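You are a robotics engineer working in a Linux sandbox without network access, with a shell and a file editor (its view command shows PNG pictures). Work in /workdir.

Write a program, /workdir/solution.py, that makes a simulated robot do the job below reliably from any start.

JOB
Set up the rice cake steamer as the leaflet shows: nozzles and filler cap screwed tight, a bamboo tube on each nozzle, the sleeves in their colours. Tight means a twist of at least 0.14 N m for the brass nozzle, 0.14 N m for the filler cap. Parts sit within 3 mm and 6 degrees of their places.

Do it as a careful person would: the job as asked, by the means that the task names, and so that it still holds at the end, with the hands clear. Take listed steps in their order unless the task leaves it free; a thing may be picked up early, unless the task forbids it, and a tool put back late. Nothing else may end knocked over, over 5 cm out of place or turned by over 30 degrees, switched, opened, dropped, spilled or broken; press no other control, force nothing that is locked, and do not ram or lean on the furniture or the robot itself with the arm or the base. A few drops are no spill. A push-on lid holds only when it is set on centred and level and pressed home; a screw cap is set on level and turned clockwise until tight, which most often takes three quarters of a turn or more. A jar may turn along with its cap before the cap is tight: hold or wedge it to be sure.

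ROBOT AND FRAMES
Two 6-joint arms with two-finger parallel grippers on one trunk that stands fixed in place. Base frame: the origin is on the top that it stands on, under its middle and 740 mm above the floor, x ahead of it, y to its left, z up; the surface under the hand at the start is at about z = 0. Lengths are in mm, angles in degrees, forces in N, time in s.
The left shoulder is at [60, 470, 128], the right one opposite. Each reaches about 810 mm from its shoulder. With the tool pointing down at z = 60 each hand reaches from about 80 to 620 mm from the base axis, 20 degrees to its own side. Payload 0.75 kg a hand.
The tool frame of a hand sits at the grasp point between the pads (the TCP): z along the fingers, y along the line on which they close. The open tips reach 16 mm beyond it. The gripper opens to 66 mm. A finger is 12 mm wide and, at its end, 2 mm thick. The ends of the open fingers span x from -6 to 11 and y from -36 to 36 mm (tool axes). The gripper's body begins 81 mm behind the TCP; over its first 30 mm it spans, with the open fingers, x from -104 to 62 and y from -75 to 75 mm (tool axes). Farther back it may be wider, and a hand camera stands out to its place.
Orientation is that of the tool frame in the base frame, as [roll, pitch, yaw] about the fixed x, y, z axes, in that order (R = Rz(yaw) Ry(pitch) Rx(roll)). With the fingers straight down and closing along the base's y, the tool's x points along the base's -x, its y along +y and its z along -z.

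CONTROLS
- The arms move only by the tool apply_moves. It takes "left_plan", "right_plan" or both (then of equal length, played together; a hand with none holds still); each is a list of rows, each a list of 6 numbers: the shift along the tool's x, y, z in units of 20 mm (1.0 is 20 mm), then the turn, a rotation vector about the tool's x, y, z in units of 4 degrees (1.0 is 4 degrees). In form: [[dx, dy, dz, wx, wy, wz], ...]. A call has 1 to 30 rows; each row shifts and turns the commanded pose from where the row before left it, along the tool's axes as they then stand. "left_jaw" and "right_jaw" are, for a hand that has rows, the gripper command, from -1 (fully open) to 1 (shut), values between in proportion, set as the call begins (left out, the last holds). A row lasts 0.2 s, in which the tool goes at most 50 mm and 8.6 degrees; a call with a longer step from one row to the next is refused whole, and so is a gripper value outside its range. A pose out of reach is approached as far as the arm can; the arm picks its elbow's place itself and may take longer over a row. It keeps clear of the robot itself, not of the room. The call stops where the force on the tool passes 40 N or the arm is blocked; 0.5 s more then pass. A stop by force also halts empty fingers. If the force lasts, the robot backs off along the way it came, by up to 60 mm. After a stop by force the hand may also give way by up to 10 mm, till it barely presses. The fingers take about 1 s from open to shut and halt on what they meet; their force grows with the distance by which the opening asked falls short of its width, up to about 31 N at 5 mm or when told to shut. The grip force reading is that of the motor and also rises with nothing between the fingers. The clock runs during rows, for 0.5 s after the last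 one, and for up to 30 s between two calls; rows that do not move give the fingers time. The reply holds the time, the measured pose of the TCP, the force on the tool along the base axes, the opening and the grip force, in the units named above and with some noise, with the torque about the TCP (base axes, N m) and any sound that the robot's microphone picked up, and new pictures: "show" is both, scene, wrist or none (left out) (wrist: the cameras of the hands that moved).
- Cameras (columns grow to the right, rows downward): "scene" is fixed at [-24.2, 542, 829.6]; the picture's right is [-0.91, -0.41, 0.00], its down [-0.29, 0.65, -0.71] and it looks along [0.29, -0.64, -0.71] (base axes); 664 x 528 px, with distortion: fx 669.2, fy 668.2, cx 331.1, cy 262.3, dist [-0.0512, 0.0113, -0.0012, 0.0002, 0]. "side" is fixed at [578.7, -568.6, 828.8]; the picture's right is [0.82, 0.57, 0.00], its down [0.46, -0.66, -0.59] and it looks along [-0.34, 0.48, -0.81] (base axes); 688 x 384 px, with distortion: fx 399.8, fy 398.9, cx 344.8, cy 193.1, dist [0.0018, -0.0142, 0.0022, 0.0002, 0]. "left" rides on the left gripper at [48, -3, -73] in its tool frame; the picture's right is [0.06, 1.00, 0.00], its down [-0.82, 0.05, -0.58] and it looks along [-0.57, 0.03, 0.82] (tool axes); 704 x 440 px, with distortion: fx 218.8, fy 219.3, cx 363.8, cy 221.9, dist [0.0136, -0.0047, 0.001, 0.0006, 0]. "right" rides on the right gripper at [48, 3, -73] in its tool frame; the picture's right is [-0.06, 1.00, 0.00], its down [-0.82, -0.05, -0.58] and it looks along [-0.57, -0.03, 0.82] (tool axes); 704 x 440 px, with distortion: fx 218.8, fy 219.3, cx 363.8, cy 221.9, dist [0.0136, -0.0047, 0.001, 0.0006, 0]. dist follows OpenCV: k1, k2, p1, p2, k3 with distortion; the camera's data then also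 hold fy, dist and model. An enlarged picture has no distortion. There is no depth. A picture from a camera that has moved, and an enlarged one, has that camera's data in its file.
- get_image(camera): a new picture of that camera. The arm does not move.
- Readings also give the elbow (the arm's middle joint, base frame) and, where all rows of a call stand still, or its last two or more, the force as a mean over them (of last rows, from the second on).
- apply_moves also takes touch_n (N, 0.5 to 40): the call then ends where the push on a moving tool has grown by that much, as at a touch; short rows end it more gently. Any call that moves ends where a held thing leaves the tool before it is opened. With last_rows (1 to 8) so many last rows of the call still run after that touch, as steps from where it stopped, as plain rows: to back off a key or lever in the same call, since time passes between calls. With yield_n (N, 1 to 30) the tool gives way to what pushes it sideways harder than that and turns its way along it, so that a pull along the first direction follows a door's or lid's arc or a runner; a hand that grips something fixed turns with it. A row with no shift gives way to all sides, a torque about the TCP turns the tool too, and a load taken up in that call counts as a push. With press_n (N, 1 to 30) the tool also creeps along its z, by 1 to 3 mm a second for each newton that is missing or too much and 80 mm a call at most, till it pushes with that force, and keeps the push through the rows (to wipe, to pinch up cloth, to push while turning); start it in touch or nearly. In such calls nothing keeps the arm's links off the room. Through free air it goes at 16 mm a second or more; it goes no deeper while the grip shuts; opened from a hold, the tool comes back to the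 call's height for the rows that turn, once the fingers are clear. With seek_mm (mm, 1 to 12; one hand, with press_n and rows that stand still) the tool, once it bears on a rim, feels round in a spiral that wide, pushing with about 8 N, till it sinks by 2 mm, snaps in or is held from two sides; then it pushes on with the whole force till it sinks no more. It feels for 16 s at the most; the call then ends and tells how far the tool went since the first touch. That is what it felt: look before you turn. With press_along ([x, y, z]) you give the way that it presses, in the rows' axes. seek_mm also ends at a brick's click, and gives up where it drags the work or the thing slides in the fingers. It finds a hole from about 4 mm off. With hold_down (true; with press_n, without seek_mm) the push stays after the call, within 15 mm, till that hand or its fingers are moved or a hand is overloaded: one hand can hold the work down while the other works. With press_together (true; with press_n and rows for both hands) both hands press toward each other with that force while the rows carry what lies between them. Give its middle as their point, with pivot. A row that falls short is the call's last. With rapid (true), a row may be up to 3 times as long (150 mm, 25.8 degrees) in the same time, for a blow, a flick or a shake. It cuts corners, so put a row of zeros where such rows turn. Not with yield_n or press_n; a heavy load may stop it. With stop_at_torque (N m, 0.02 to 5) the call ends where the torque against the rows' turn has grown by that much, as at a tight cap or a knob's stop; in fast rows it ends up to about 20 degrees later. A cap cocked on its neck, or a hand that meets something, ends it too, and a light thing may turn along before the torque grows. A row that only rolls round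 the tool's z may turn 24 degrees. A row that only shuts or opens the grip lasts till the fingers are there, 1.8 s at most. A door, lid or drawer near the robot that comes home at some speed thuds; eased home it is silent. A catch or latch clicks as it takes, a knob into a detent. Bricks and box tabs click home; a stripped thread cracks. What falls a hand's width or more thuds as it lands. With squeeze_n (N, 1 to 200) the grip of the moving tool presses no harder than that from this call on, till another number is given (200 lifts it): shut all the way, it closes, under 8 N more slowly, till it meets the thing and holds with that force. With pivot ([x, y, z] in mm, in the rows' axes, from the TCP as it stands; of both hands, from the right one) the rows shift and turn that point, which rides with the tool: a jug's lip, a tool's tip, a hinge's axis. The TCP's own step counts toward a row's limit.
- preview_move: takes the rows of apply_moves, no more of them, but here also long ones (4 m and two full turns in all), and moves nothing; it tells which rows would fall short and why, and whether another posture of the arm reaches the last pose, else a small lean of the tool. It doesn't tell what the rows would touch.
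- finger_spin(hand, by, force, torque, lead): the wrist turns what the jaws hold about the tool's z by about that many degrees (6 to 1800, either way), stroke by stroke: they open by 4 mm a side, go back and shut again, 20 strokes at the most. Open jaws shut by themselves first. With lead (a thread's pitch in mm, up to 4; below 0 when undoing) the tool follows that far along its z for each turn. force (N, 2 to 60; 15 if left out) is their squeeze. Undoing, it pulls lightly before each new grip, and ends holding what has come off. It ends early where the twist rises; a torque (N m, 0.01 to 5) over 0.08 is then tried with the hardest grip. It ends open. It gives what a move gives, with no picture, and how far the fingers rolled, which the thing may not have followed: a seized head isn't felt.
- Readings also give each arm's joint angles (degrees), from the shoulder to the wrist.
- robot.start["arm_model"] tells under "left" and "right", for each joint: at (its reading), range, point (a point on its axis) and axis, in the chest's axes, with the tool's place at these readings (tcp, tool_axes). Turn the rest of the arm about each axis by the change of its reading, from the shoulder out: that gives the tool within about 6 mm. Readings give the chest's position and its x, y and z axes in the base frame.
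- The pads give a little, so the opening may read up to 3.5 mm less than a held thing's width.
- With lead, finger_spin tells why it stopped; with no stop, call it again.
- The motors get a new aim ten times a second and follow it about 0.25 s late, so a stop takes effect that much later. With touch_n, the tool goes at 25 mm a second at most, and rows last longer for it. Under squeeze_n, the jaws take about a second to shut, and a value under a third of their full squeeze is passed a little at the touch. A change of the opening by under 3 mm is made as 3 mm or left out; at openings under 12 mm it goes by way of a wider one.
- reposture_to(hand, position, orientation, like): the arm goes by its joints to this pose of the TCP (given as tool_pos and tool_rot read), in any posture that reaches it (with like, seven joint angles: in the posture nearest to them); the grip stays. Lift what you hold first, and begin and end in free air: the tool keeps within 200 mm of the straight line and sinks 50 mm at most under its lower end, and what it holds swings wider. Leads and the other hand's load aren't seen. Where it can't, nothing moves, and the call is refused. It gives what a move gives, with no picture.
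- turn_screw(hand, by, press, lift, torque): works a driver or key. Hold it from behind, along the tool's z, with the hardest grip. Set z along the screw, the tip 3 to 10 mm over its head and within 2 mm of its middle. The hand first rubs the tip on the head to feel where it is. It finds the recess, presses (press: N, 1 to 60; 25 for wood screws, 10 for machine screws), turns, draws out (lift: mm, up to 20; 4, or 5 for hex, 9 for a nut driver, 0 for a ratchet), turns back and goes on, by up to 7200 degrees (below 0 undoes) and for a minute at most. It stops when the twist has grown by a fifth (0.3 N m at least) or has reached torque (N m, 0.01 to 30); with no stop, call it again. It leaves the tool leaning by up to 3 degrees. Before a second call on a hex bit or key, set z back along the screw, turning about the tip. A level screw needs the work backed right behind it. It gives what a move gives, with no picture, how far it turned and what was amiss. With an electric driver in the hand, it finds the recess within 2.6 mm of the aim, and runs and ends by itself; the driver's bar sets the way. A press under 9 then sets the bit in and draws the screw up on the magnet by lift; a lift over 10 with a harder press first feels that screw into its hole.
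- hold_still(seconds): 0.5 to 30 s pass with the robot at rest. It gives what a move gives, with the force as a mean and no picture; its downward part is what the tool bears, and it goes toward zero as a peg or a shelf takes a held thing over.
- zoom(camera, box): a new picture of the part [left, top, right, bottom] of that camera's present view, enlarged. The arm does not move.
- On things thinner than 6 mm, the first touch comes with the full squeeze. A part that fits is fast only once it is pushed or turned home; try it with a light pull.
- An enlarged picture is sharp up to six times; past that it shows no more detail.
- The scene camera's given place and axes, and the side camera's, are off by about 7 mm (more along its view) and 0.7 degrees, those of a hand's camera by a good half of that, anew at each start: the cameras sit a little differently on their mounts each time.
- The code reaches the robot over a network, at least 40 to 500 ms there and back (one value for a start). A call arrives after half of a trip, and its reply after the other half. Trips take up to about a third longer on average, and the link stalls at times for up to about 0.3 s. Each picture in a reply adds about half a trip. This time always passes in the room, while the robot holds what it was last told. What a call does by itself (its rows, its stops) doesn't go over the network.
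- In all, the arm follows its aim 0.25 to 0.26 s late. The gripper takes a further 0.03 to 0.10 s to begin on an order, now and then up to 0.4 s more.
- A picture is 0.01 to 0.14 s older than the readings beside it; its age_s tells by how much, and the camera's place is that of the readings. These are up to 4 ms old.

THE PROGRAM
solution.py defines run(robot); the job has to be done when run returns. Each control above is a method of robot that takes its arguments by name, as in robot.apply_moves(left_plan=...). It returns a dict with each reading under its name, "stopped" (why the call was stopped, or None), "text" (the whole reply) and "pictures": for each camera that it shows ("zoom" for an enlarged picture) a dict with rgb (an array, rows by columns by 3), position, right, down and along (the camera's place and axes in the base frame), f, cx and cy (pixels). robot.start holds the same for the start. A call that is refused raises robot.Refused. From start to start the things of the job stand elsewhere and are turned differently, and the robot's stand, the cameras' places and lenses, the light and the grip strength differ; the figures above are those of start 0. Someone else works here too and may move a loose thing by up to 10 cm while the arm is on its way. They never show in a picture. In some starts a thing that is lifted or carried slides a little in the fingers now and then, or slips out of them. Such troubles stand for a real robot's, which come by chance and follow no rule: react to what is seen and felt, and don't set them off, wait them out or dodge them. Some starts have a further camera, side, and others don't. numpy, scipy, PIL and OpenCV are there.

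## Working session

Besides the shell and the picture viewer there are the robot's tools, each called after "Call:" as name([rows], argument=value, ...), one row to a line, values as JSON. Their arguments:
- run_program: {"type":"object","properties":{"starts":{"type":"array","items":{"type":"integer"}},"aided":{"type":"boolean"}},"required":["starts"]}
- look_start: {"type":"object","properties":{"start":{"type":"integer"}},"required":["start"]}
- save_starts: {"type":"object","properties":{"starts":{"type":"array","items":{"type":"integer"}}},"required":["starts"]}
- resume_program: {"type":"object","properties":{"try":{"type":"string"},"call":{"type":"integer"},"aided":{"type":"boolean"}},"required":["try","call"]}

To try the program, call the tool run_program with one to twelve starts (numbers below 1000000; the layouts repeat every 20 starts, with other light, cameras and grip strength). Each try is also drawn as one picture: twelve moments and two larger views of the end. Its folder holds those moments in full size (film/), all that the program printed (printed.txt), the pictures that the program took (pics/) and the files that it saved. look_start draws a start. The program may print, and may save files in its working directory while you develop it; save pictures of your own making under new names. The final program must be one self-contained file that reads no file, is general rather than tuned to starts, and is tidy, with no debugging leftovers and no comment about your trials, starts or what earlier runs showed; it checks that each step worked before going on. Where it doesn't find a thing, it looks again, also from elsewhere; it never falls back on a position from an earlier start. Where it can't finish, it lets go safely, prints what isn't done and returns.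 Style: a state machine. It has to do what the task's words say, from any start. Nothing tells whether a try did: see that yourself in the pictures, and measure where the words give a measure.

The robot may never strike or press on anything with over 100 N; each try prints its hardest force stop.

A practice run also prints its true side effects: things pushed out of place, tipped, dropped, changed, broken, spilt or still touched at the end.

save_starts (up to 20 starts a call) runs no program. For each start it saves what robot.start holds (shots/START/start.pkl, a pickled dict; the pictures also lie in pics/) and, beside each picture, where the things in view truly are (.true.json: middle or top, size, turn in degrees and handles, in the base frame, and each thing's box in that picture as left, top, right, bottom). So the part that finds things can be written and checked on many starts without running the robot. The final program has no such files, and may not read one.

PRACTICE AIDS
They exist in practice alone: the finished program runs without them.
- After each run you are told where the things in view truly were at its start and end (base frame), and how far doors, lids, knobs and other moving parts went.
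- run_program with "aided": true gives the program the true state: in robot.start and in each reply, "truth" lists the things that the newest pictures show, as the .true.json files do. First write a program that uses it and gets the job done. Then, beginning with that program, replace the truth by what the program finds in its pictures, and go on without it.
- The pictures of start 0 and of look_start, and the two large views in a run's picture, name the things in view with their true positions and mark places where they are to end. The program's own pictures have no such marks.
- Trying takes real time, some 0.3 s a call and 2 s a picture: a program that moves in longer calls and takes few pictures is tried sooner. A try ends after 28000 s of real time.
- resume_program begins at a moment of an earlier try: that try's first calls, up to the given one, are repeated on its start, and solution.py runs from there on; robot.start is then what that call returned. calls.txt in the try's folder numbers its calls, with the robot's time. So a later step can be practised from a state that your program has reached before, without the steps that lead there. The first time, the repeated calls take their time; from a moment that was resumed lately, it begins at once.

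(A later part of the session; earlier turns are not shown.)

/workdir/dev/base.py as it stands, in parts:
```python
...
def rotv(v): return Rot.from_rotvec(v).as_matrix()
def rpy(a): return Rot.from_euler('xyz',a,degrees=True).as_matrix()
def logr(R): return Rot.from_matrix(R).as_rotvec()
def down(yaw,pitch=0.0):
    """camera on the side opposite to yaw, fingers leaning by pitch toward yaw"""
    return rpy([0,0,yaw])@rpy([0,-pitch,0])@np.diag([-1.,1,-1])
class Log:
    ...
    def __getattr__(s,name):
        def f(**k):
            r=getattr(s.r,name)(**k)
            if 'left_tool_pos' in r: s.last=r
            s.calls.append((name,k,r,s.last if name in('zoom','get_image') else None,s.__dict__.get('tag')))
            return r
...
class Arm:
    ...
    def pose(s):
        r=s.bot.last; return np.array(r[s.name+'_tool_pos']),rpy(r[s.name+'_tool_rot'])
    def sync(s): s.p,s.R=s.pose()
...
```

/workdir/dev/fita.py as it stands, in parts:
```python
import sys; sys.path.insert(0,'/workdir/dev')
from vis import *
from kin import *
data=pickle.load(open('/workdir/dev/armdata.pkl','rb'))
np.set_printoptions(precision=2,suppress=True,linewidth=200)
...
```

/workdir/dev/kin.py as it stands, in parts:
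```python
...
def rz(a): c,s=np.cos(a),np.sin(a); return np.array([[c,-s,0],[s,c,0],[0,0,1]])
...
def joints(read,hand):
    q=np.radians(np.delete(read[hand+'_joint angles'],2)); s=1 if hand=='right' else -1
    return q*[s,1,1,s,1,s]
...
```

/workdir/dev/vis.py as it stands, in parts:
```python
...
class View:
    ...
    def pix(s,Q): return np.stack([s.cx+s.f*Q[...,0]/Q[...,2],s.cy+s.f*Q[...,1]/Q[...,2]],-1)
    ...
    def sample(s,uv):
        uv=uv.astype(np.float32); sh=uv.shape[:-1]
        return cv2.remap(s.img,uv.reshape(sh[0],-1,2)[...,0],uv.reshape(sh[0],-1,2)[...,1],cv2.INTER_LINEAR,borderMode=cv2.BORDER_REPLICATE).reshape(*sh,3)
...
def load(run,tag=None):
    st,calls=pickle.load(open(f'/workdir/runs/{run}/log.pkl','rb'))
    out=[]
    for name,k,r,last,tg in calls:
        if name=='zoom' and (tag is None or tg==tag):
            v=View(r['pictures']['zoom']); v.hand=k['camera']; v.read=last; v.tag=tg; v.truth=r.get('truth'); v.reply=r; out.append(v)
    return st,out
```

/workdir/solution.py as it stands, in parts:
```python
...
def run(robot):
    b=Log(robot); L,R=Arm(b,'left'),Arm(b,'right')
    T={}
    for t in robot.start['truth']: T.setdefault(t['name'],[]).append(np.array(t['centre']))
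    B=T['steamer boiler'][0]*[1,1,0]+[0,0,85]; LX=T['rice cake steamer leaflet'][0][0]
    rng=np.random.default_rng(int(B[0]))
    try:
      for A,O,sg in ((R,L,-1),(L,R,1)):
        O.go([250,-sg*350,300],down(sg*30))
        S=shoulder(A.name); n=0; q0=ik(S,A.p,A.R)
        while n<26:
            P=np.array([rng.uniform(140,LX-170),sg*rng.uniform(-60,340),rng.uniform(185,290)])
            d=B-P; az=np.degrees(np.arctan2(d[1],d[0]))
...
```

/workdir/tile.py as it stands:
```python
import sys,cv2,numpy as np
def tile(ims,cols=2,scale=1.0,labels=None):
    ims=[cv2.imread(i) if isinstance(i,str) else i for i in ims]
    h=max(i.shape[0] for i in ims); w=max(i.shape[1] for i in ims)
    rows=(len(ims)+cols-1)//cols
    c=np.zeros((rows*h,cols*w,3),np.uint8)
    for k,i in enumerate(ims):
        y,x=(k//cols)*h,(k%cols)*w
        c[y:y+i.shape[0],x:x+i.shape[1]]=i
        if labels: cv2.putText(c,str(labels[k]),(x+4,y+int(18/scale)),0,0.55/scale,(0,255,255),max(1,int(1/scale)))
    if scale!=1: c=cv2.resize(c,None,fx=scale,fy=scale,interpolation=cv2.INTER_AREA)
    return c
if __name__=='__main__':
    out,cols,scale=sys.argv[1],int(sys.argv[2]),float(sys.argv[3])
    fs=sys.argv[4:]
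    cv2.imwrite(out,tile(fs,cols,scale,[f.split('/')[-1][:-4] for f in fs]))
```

View /workdir/v/a.png

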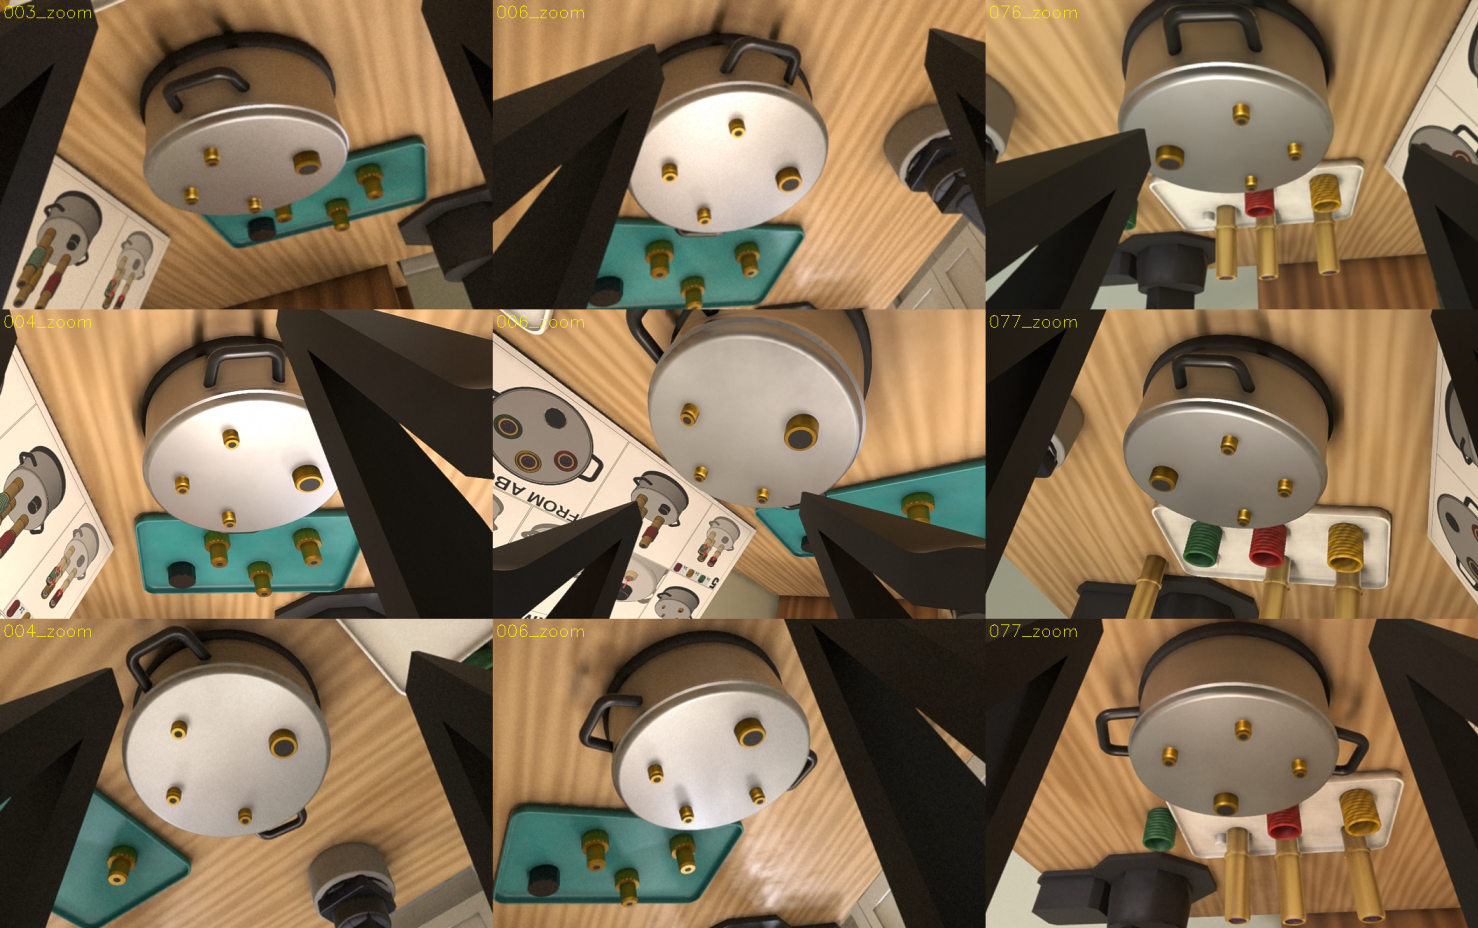

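```bash
cd /workdir; cat > dev/fit.py <<'E'
import numpy as np, cv2, pickle
from base import rotv,rpy,logr
from vis import View, load

# edge kinds: colour direction in which the inside differs from the outside (None: any)
KINDS={'any':None,'brass':(.6,.35,-.72),'bore':(-.8,-.6,0),'dark':(-.58,-.58,-.58),'rice':(-.7,-.7,0)}
KN=list(KINDS)
KW=np.array([(0,0,0) if w is None else np.array(w)/np.linalg.norm(w) for w in KINDS.values()],np.float32)

class Solid:
    """Body of revolution. profile: (r, z[, kind of the crease seen there]) from the top's middle outward and down."""
    def __init__(s,profile,outline='any',hollow=0.,zmin=-1e9):
        s.rz=np.array([p[:2] for p in profile],float); s.crease=[p[2] if len(p)>2 else None for p in profile]
        d=np.diff(s.rz,axis=0); s.len=np.hypot(*d.T); s.dir=d/s.len[:,None]; s.nrm=np.stack([-s.dir[:,1],s.dir[:,0]],1)
        s.outline=KN.index(outline); s.hollow=hollow; s.zmin=zmin
        s.z0,s.z1=s.rz[:,1].min(),s.rz[:,1].max(); s.rmax=s.rz[:,0].max()
        k=[i for i in range(len(d)) if d[i,1]<0 and s.rz[i,1]<=s.z1 and i>=np.argmax(s.rz[:,1])]
        pts=np.array([s.rz[i+j]+[0,1e-3*(2*j-1)] for i in k for j in(0,1)])[::-1]
        s.oz,s.orad=np.maximum.accumulate(pts[:,1]),pts[:,0]
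    def inside(s,P,margin=-.4):
        r=np.hypot(P[...,0],P[...,1]); z=P[...,2]
        return (z>s.z0-margin)&(z<s.z1+margin)&(r<np.interp(z,s.oz,s.orad)+margin)&(r>=s.hollow-margin*(s.hollow>0))
    def edges(s,C,step):
        """points, tangents, outward directions, kinds and profile ids of what is seen from C"""
        out=[]; D=max(np.hypot(C[0],C[1]),1e-6); a0=np.arctan2(C[1],C[0]); Z=np.array([0,0,1.])
        for i in range(1,len(s.rz)-1):
            r,z=s.rz[i]
            if z<s.zmin: continue
            n=int(np.clip(2*np.pi*r/step,14,110)); a=a0+(np.arange(n)+.5)*2*np.pi/n
            u=np.stack([np.cos(a),np.sin(a),0*a],1); rad=u@C-r
            f0=s.nrm[i-1,0]*rad+s.nrm[i-1,1]*(C[2]-z)>0; f1=s.nrm[i,0]*rad+s.nrm[i,1]*(C[2]-z)>0
            convex=s.dir[i]@s.nrm[i-1]<-1e-6
            for m,o,k in(((f0!=f1)&convex,s.nrm[i-1]+s.nrm[i],s.outline if not(s.crease[i] and s.nrm[i-1,0]<0) else KN.index(s.crease[i])),
                         (f0&f1&bool(s.crease[i]),s.dir[i-1]+s.dir[i],KN.index(s.crease[i] or 'any'))):
                if m.any():
                    w=u[m]; out.append((w*r+Z*z,np.cross(Z,w),w*o[0]+Z*o[1],np.full(len(w),k),np.full(len(w),i)))
        for i,(nr,nz) in enumerate(s.nrm):
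            if nr<.5 or s.len[i]<step*.6 or s.rz[i+1,1]<s.zmin: continue
            c=(nr*s.rz[i,0]+nz*(s.rz[i,1]-C[2]))/(nr*D)
            if abs(c)>.97: continue
            n=int(max(1,s.len[i]/step*np.hypot(D,0)/np.hypot(D,C[2]-s.rz[i,1]))); p=s.rz[i]+np.outer((np.arange(n)+.5)/n*s.len[i],s.dir[i])
            for a in(a0+np.arccos(c),a0-np.arccos(c)):
                u=np.array([np.cos(a),np.sin(a),0])
                out.append((np.outer(p[:,0],u)+np.outer(p[:,1],Z),np.tile(u*s.dir[i,0]+Z*s.dir[i,1],(n,1)),np.tile(u*nr+Z*nz,(n,1)),np.full(n,s.outline),np.full(n,100+i)))
        return [np.concatenate(x) for x in zip(*out)]

def hidden(P,C,bodies):
    """bodies: (solid, R, t) in the frame of P and C"""
    d=C-P; d/=np.linalg.norm(d,axis=1)[:,None]; hid=np.zeros(len(P),bool)
    for s,R,t,margin in bodies:
        p,e=(P-t)@R,d@R
        a=e[:,0]**2+e[:,1]**2+1e-9; b=p[:,0]*e[:,0]+p[:,1]*e[:,1]; q=b*b-a*(p[:,0]**2+p[:,1]**2-(s.rmax+max(margin,0))**2)
        sq=np.sqrt(np.maximum(q,0)); ez=np.where(abs(e[:,2])<1e-6,1e-6,e[:,2]); z0,z1=(s.z0-max(margin,0)-p[:,2])/ez,(s.z1+max(margin,0)-p[:,2])/ez
        lo=np.maximum(np.maximum((-b-sq)/a,np.minimum(z0,z1)),1.); hi=np.minimum(np.minimum((-b+sq)/a,np.maximum(z0,z1)),np.linalg.norm(C-P,axis=1))
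        m=(q>0)&(hi>lo)&~hid
        if m.any():
            u=lo[m,None]+(hi-lo)[m,None]*np.linspace(.02,.98,20)
            hid[m]=s.inside(p[m,None]+u[...,None]*e[m,None],margin).any(1)
    return hid

def outline(v,parts,R,t,others=(),spacing=5.):
    """visible edge samples of an assembly [(solid, offset)] posed by R, t in the camera's frame"""
    C=-R.T@t; E=[]
    for k,(s,o) in enumerate(parts):
        o=np.asarray(o,float); X,T,O,kind,ids=s.edges(C-o,spacing*np.linalg.norm(C-o)/v.f); E.append((X+o,T,O,kind,ids+1000*k))
    X,T,O,kind,ids=[np.concatenate(x) for x in zip(*E)]
    Q=X@R.T+t; ok=Q[:,2]>15; Q[~ok,2]=15; uv=v.pix(Q)
    ok&=(uv[:,0]>4)&(uv[:,1]>4)&(uv[:,0]<v.w-5)&(uv[:,1]<v.h-5)
    if getattr(v,'mask',None) is not None: ok[ok]=v.mask[uv[ok,1].astype(int),uv[ok,0].astype(int)]==0
    ok[ok]=~hidden(Q[ok],np.zeros(3),[(s,R,R@np.asarray(o,float)+t,-.4) for s,o in parts]+list(others))
    X,T,O,kind,ids,Q,uv=[a[ok] for a in(X,T,O,kind,ids,Q,uv)]
    tg=v.pix(Q+.01*T@R.T)-uv; tg/=np.linalg.norm(tg,axis=1)[:,None]+1e-12
    n=np.stack([tg[:,1],-tg[:,0]],1); n*=np.where((n*(v.pix(Q+.01*O@R.T)-uv)).sum(1)<0,-1,1)[:,None]
    return X,uv,n,kind,ids

def response(v,uv,n,kind,s,width=1.):
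    """edge strength at offsets s along the normals"""
    tg=np.stack([-n[:,1],n[:,0]],1)[:,None]; P=uv[:,None]+n[:,None]*s[None,:,None]
    def band(o): return sum(v.sample(P+n[:,None]*o+k*tg) for k in(-1.5,0,1.5))/3
    a,b=band(-width),band(width); d=a-b
    g=np.where((kind==0)[:,None],np.linalg.norm(d,axis=2),np.maximum((d*KW[kind][:,None]).sum(2),0))
    return g,(a+b).mean(2)/2

def strength(g,level): return np.tanh(g/(4+.14*level))

def skew(a): return np.array([[0,-a[2],a[1]],[a[2],0,-a[0]],[-a[1],a[0],0]])

def refine(v,parts,R,t,others=(),prior=None,ranges=(8,5,3,2,2),centre=(0,0,0),detail=False):
    """prior: (R0, t0, information 6x6) on (turn in rad, shift of centre in mm), camera axes"""
    centre=np.asarray(centre,float); R0,t0,L=prior if prior is not None else (R,t,np.diag([1/.1**2]*3+[1/20.**2]*3))
    for rng in ranges:
        X,uv,n,kind,ids=outline(v,parts,R,t,others)
        if len(X)<12: return None
        step=.5 if rng<=5 else 1.; s=np.arange(-rng-step,rng+step+.01,step)
        g,lev=response(v,uv,n,kind,s,1. if rng<=5 else 1.5); w=strength(g,lev)
        peak=(g[:,1:-1]>=g[:,:-2])&(g[:,1:-1]>g[:,2:])
        sc=peak*(w[:,1:-1]+.15*g[:,1:-1]/(g.max(1)[:,None]+1e-6))*np.exp(-.5*(s[1:-1]/rng)**2); k=sc.argmax(1)+1; i=np.arange(len(k))
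        a,b,c=g[i,k-1],g[i,k],g[i,k+1]; off=s[k]+step*np.clip(.5*(a-c)/np.minimum(a-2*b+c,-1e-6),-1,1)
        conf=np.where(sc.max(1)>0,w[i,k],0)**2; target=uv+n*off[:,None]; scale=max(.5,rng/4)
        for _ in range(4):
            A=(X-centre)@R.T; Q=X@R.T+t; e=((v.pix(Q)-target)*n).sum(1)
            G=np.c_[n,-(n*Q[:,:2]).sum(1)/Q[:,2]]*(v.f/Q[:,2:]); J=np.c_[np.cross(A,G),G]
            W=conf/(1+(e/scale)**2)**2/(2*scale)**2
            H=J.T@(J*W[:,None]); x0=np.r_[logr(R@R0.T),(R-R0)@centre+t-t0]
            x=-np.linalg.solve(H+L,J.T@(W*e)+L@x0); Rn=rotv(x[:3])@R; t=t+x[3:]+(R-Rn)@centre; R=Rn
    good=np.sqrt(conf)/(1+(e/1.2)**4)
    return dict(R=R,t=t,H=H,score=good.mean(),count=len(X),good=good,X=X,target=target,n=n,ids=ids,e=e,conf=conf,kind=kind)

def shifts(v,parts,R,t,others,reach,keep=3):
    """best shifts of the outline in the picture, as (score, du, dv)"""
    X,uv,n,kind,ids=outline(v,parts,R,t,others,spacing=7.)
    if len(X)<10: return []
    k=3; m=int(reach/k)+1; key=('grad',k)
    if not hasattr(v,'maps'):
        im=cv2.GaussianBlur(v.img,(0,0),1.2); v.maps={'x':cv2.Sobel(im,-1,1,0,scale=.4),'y':cv2.Sobel(im,-1,0,1,scale=.4),'l':im.mean(2)}
    acc=np.zeros((2*m+1,2*m+1),np.float32); b=np.round(np.arctan2(n[:,1],n[:,0])/(np.pi/6)).astype(int)%12
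    for kd,bb in set(zip(kind,np.where(kind==0,b%6,b))):
        if (kd,bb) not in v.maps:
            c,s=np.float32(np.cos(bb*np.pi/6)),np.float32(np.sin(bb*np.pi/6)); d=-(v.maps['x']*c+v.maps['y']*s); x=v.maps['x']*s-v.maps['y']*c
            if kd==0: g=np.sqrt((d*d).sum(2))-1.5*np.sqrt((x*x).sum(2))
            else: g=d@KW[kd]-1.5*abs(x@KW[kd])
            w=cv2.GaussianBlur(cv2.dilate(strength(np.maximum(g,0)*.7,v.maps['l']).astype(np.float32)**2,np.ones((3,3))),(0,0),1.5)
            v.maps[kd,bb]=w[::k,::k]
        M=cv2.copyMakeBorder(v.maps[kd,bb],m,m+1,m,m+1,cv2.BORDER_CONSTANT,value=.15)
        for u,w in np.round(uv[(kind==kd)&(np.where(kind==0,b%6,b)==bb)]/k).astype(int): acc+=M[w:w+2*m+1,u:u+2*m+1]
    acc/=len(X); top=(acc==cv2.dilate(acc,np.ones((5,5))))*acc; order=np.argsort(-top.ravel())[:keep]
    return [(top.flat[i],(i%(2*m+1)-m)*k,(i//(2*m+1)-m)*k) for i in order]

def locate(v,parts,R,t,others=(),reach=60,centre=(0,0,0),L=None,keep=3):
    best=None; c=R@np.asarray(centre,float)+t
    for sc,du,dv in shifts(v,parts,R,t,others,reach,keep):
        t1=t+np.array([du,dv,0])*c[2]/v.f
        f=refine(v,parts,R,t1,others,None if L is None else (R,t1,L),centre=centre)
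        if f and (best is None or f['score']>best['score']): best=f
    return best

def draw(v,f,z=1):
    im=cv2.resize(v.rgb[:,:,::-1],None,fx=z,fy=z,interpolation=cv2.INTER_CUBIC).copy()
    for ff in f if isinstance(f,list) else [f]:
        if ff is None: continue
        for p,g in zip(v.pix(ff['X']@ff['R'].T+ff['t']),ff['good']):
            cv2.circle(im,(int(round(((p[0]+.5)*z-.5)*4)),int(round(((p[1]+.5)*z-.5)*4))),4,(0,255,0) if g>.5 else (255,0,255),-1,cv2.LINE_AA,2)
    return im
E
cat > dev/shapes.py <<'E'
from fit import *
DIM=dict(lid=dict(r=84.3,z=71.3,z2=69.,r3=82.5,z3=75.,r4=79.,top=77.),
 stud=dict(b=2.87,t=4.8,n=5.2,zn=86.,r=6.,z0=77.),
 neck=dict(b=7.86,t=10.,zt=88.,r=11.,z0=77.,top=89.),
 nozzle=dict(b=4.,t=8.8,r=10.8,zc=32.,zf=15.,rf=15.,R=15.7,zr=14.),
 cap=dict(t=18.,R=18.5,zr=18.),
 tube=dict(b=10.5,t=14.,r=15.,zt=108.,c0=36.,c=18.,c1=33.,c2=30.),
 sleeve=dict(i=16.,R=20.4,a=1.5,b=1.5))
def make(name,d=None):
    d=type('D',(),d or DIM[name])
    if name=='lid': return Solid([(0,d.top),(d.r4,d.top),(d.r3,d.z3),(d.r,d.z),(d.r,d.z2),(0,d.z2)],'any',zmin=d.z2-1)
    if name=='stud': return Solid([(0,89),(d.b,89,'bore'),(d.t,89),(d.n,88.5),(d.n,d.zn+.5),(d.r,d.zn),(d.r,d.z0),(0,d.z0)],'brass')
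    if name=='neck': return Solid([(0,d.top),(d.b,d.top,'bore'),(d.t,d.top),(d.r,d.zt),(d.r,d.z0),(0,d.z0)],'brass')
    if name=='nozzle': return Solid([(0,36),(d.b,36,'bore'),(d.t,36,'any'),(d.r,d.zc),(d.r,d.zf),(d.rf,d.zf,'any'),(d.R,d.zr),(d.R,0),(0,0)],'any')
    if name=='cap': return Solid([(0,19),(d.t,19),(d.R,d.zr),(d.R,0),(0,0)],'dark')
    if name=='tube': return Solid([(0,110),(d.b,110,'rice'),(d.t,110),(d.r,d.zt),(d.r,d.c0),(d.c,d.c1),(d.r,d.c2),(d.r,0),(0,0)],'any')
    if name=='sleeve': return Solid([(d.i+d.a,0),(d.i+d.a,0.01),(d.i,d.b),(d.i,40-d.b),(d.i+d.a,40),(d.R-d.a,40),(d.R,40-d.b),(d.R,d.b),(d.R-d.a,0),(d.i+d.a,0)][1:],'any',hollow=d.i)
a=np.radians(75); SITES=np.array([[52*np.cos(a),52*np.sin(a),0],[52,0,0],[52*np.cos(a),-52*np.sin(a),0],[-48,0,0]])
def boiler(D=DIM): return [(make('lid',D['lid']),(0,0,0))]+[(make('stud',D['stud']),s) for s in SITES[:3]]+[(make('neck',D['neck']),SITES[3])]
E
cat > dev/fitb.py <<'E'
import sys,time; sys.path.insert(0,'/workdir/dev'); sys.path.insert(0,'/workdir')
from shapes import *
from kin import *
from tile import tile
def fmask(v):
    im=cv2.GaussianBlur(v.img,(0,0),2).max(2)<55
    im=cv2.morphologyEx(im.astype(np.uint8),cv2.MORPH_OPEN,np.ones((25,25))); n,lab=cv2.connectedComponents(im)
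    keep=set(np.r_[lab[-1],lab[:,0],lab[:,-1]])-{0}
    return cv2.dilate(np.isin(lab,list(keep)).astype(np.uint8),np.ones((13,13)))
if __name__=='__main__':
  data={}; parts=boiler(); ims=[]; fits=[]
  for run in ['004_start10','005_start3','005_start9','005_start17','005_start6']:
    st,vs=load(run,'boiler'); t0=time.time()
    tb=[t for t in st['truth'] if t['name']=='steamer boiler'][0]
    B=np.array(tb['centre'])*[1,1,0]; RB=rpy([0,0,tb['yaw']+90]); rows=[]; sc=[]
    for v in vs:
        v.mask=fmask(v)
        f=locate(v,parts,v.R.T@RB,v.R.T@(B-v.c),reach=130,centre=(0,0,80))
        sc.append(round(f['score'],2) if f else 0); v.maps=None
        if len(sc)%16==1: ims.append(draw(v,f))
        if f is None or f['score']<.55: continue
        fits.append((run,vs.index(v),f['R'],f['t']))
        rows.append(dict(hand=v.hand,q=joints(v.read,v.hand),p=np.array(v.read[v.hand+'_tool_pos']),R=rpy(v.read[v.hand+'_tool_rot']),c=v.c,Rc=v.R,Rbc=f['R'],tbc=f['t'],H=f['H'],force=v.read[v.hand+'_force']))
    data[run]=(B,tb['yaw']+90,rows); print(run,len(vs),len(rows),time.time()-t0,np.array(sc))
  pickle.dump(data,open('/workdir/dev/armdata.pkl','wb')); pickle.dump(fits,open('/workdir/dev/bfits.pkl','wb'))
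  cv2.imwrite('/workdir/v/a.png',tile([i[:,110:600] for i in ims[1:13]],4,.85))
E
python3 dev/fitb.py
```

```text
004_start10 24 5 16.27024245262146 [0.41 0.28 0.3  0.34 0.48 0.77 0.23 0.33 0.35 0.64 0.31 0.62 0.58 0.4
 0.53 0.56 0.4  0.39 0.39 0.49 0.43 0.39 0.45 0.42]
005_start3 52 42 33.906142711639404 [0.56 0.54 0.7  0.7  0.41 0.71 0.5  0.7  0.7  0.73 0.6  0.55 0.57 0.32
 0.7  0.44 0.53 0.62 0.41 0.74 0.72 0.71 0.41 0.57 0.72 0.51 0.76 0.59
 0.74 0.68 0.67 0.61 0.67 0.75 0.61 0.67 0.74 0.63 0.68 0.76 0.74 0.68
 0.77 0.64 0.72 0.74 0.6  0.64 0.71 0.69 0.75 0.69]
005_start9 52 37 28.517961025238037 [0.62 0.58 0.64 0.62 0.65 0.68 0.51 0.56 0.65 0.6  0.63 0.75 0.68 0.74
 0.73 0.59 0.69 0.69 0.66 0.72 0.61 0.66 0.73 0.6  0.56 0.71 0.62 0.76
 0.63 0.4  0.48 0.54 0.45 0.6  0.66 0.66 0.5  0.54 0.48 0.73 0.47 0.58
 0.48 0.45 0.58 0.49 0.36 0.67 0.56 0.64 0.52 0.48]
005_start17 52 35 31.554660320281982 [0.58 0.55 0.76 0.44 0.53 0.54 0.62 0.69 0.76 0.71 0.5  0.74 0.77 0.77
 0.78 0.6  0.78 0.54 0.45 0.44 0.79 0.62 0.7  0.79 0.58 0.57 0.44 0.44
 0.45 0.32 0.64 0.46 0.52 0.65 0.62 0.68 0.67 0.55 0.56 0.33 0.43 0.43
 0.61 0.61 0.62 0.44 0.63 0.61 0.63 0.64 0.63 0.65]
005_start6 52 45 29.360609769821167 [0.55 0.7  0.55 0.76 0.72 0.63 0.72 0.63 0.67 0.63 0.68 0.67 0.64 0.64
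 0.66 0.72 0.44 0.64 0.62 0.68 0.71 0.64 0.6  0.64 0.63 0.62 0.64 0.6
 0.49 0.57 0.63 0.61 0.61 0.56 0.58 0.55 0.59 0.59 0.67 0.65 0.43 0.63
 0.55 0.64 0.59 0.6  0.63 0.52 0.55 0.68 0.56 0.67]
```

View /workdir/v/a.png

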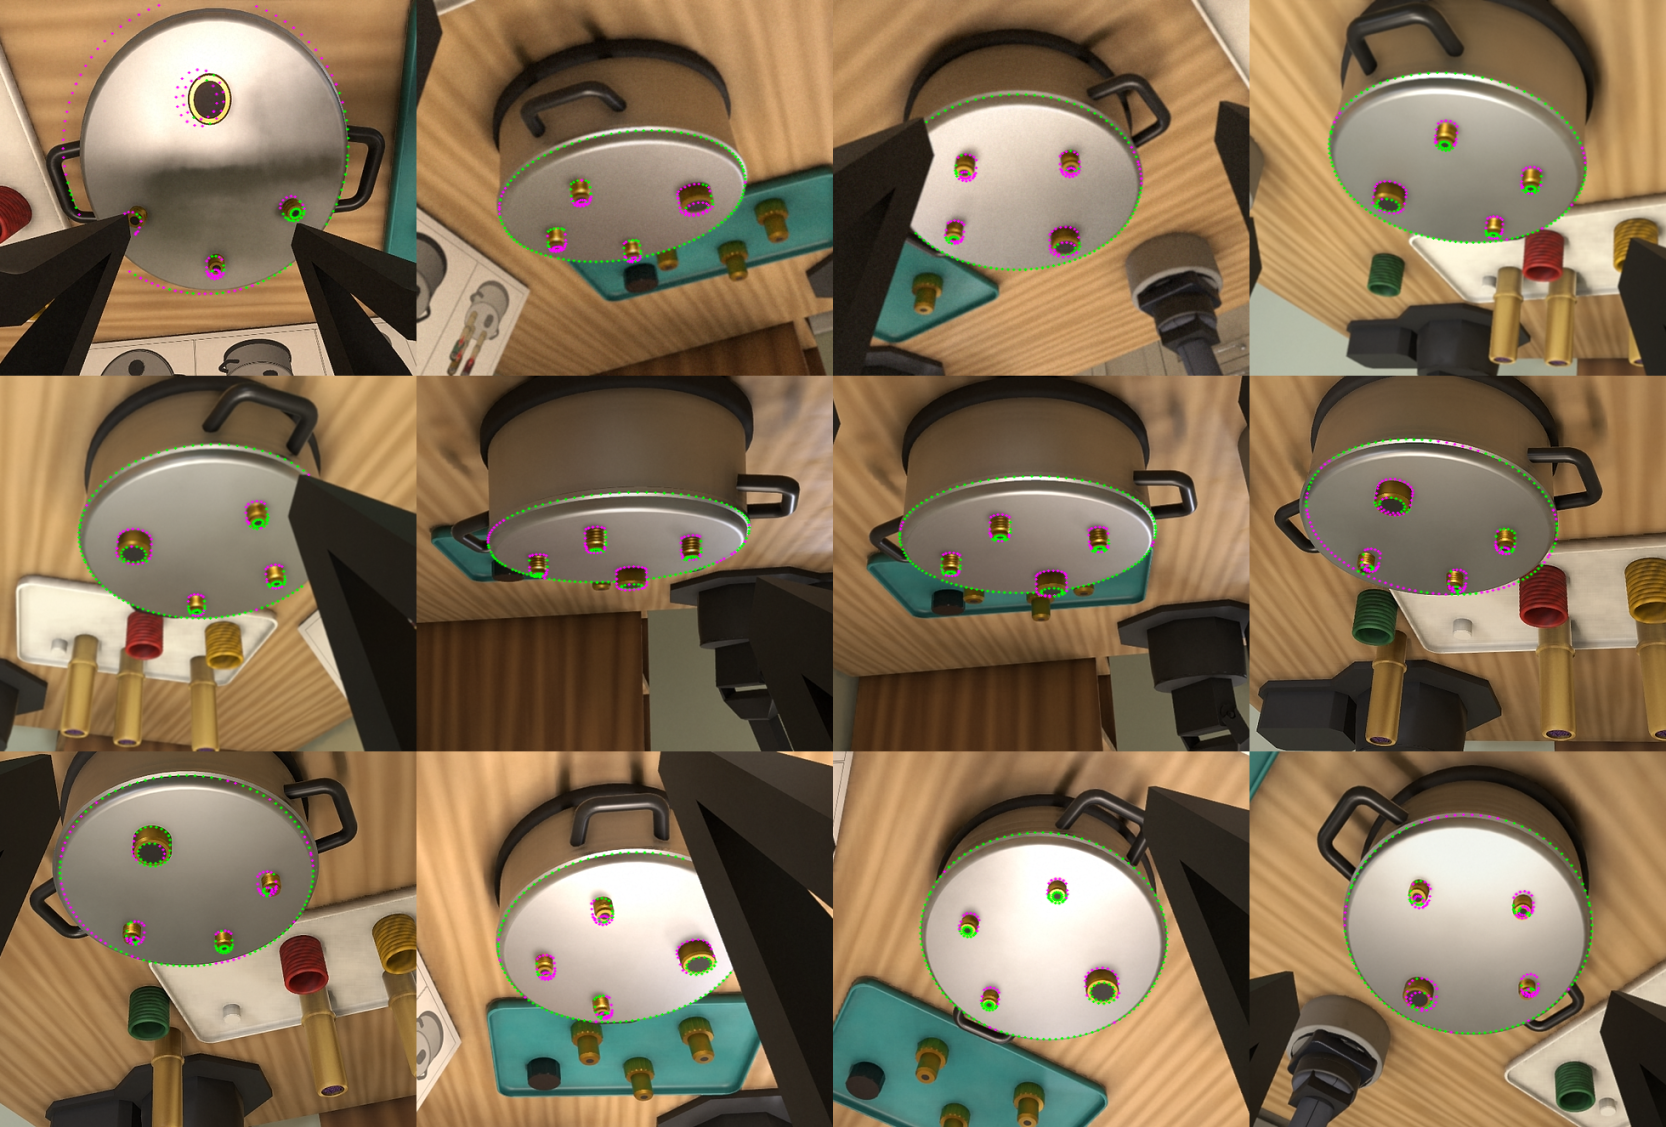

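```bash
cd /workdir; python3 - <<'E'
import re
s=open('dev/fit.py').read()
s=s.replace("""        t1=t+np.array([du,dv,0])*c[2]/v.f
        f=refine(v,parts,R,t1,others,None if L is None else (R,t1,L),centre=centre)""",
"""        a=c/np.linalg.norm(c); b=v.ray(v.pix(c)+[du,dv]); D=rotv(np.cross(a,b/np.linalg.norm(b)))
        f=refine(v,parts,D@R,D@t,others,None if L is None else (D@R,D@t,L),ranges=(20,14,10,7,5,3,2,2),centre=centre)""")
s=s.replace("'brass':(.6,.35,-.72)","'brass':(.45,.15,-.88)")
open('dev/fit.py','w').write(s)
E
cat > dev/dims.py <<'E'
from shapes import *
import copy
def tune(items,build,D,free,iters=4,ranges=(4,3)):
    """items: [view,R,t,others,centre]; build(D)->parts; free: [(shape,key)]"""
    D=copy.deepcopy(D)
    for it in range(iters):
        parts=build(D); dP=[]
        for sh,k in free:
            D2=copy.deepcopy(D); D2[sh][k]+=.01; dP.append([((b[0].rz-a[0].rz)*100,(np.array(b[1],float)-a[1])*100) for a,b in zip(parts,build(D2))])
        A=np.eye(len(free))/1.5**2; g=np.zeros(len(free)); sc=[]
        for item in items:
            v,R,t,others,centre=item
            f=refine(v,parts,R,t,others,ranges=ranges if it<iters-2 else (2,),centre=centre)
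            item[1:3]=R,t=f['R'],f['t']; sc.append(f['score'])
            X,n,ids=f['X'],f['n'],f['ids']; Q=X@R.T+t; e=((v.pix(Q)-f['target'])*n).sum(1)
            G=np.c_[n,-(n*Q[:,:2]).sum(1)/Q[:,2]]*(v.f/Q[:,2:]); J=np.c_[np.cross((X-centre)@R.T,G),G]; Go=G@R
            K=np.zeros((len(X),len(free)))
            for i in np.unique(ids):
                m=ids==i; pk,j=divmod(i,1000); s,o=parts[pk]; u=(X[m]-o)*[1,1,0]; u/=np.linalg.norm(u,axis=1)[:,None]
                for c,dp in enumerate(dP):
                    d=dp[pk][0]
                    if j<100: dd=np.tile(d[j],(m.sum(),1))
                    else: a=((X[m,2]-o[2]-s.rz[j-100,1])/(s.rz[j-99,1]-s.rz[j-100,1]))[:,None]; dd=d[j-100]*(1-a)+d[j-99]*a
                    K[m,c]=(Go[m]*(u*dd[:,:1]+np.outer(dd[:,1],[0,0,1])+dp[pk][1])).sum(1)
            W=f['conf']/(1+(e/(1.5 if it<iters-2 else .7))**2)**2
            Hi=np.linalg.inv(J.T@(J*W[:,None])+np.diag([100]*3+[.001]*3)); B=K.T@(J*W[:,None])
            A+=K.T@(K*W[:,None])-B@Hi@B.T; g+=K.T@(W*e)-B@Hi@(J.T@(W*e))
        x=-np.linalg.solve(A,g)
        for (sh,k),d in zip(free,x): D[sh][k]=round(float(D[sh][k]+np.clip(d*1.3,-1,1)),2)
        print('score %.3f'%np.mean(sc))
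    for sh in dict.fromkeys(s for s,k in free): print(sh,D[sh])
    return D
E
cat > /tmp/a.py <<'E'
import sys; sys.path.insert(0,'/workdir/dev'); sys.path.insert(0,'/workdir')
from dims import *
from fitb import fmask
from tile import tile
fits=pickle.load(open('/workdir/dev/bfits.pkl','rb')); items=[]
for run in dict.fromkeys(f[0] for f in fits):
    vs=load(run,'boiler')[1]
    for r,i,R,t in fits:
        if r==run and (i%2==0 or '10' in run): vs[i].mask=fmask(vs[i]); items.append([vs[i],R,t,(),np.array([0,0,80.])])
DIM['fill']=dict(x=-48.)
def build(D):
    p=boiler(D); p[4]=(p[4][0],(D['fill']['x'],0,0)); return p
free=[(s,k) for s in('lid','stud','neck','fill') for k in DIM[s] if (s,k)!=('stud','t')]
D=tune(items,build,DIM,free,iters=9,ranges=(6,4))
ims=[draw(v,refine(v,build(D),R,t,ranges=(2,)),2)[100:800,350:1100] for v,R,t,_,_ in items[::9]]
cv2.imwrite('/workdir/v/a.png',tile(ims[:6],3,.7))
E
python3 /tmp/a.py
```

```text
score 0.748
score 0.834
score 0.858
score 0.945
score 0.946
score 0.946
score 0.946
score 0.948
score 0.948
lid {'r': 84.84, 'z': 70.14, 'z2': 70.15, 'r3': 81.59, 'z3': 76.21, 'r4': 80.19, 'top': 77.25}
stud {'b': 2.74, 't': 4.8, 'n': 4.98, 'zn': 86.01, 'r': 5.68, 'z0': 78.6}
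neck {'b': 7.8, 't': 9.8, 'zt': 87.37, 'r': 10.71, 'z0': 77.83, 'top': 89.0}
fill {'x': -48.02}/workdir/dev/fit.py:14: RuntimeWarning: invalid value encountered in divide
  d=np.diff(s.rz,axis=0); s.len=np.hypot(*d.T); s.dir=d/s.len[:,None]; s.nrm=np.stack([-s.dir[:,1],s.dir[:,0]],1)
```

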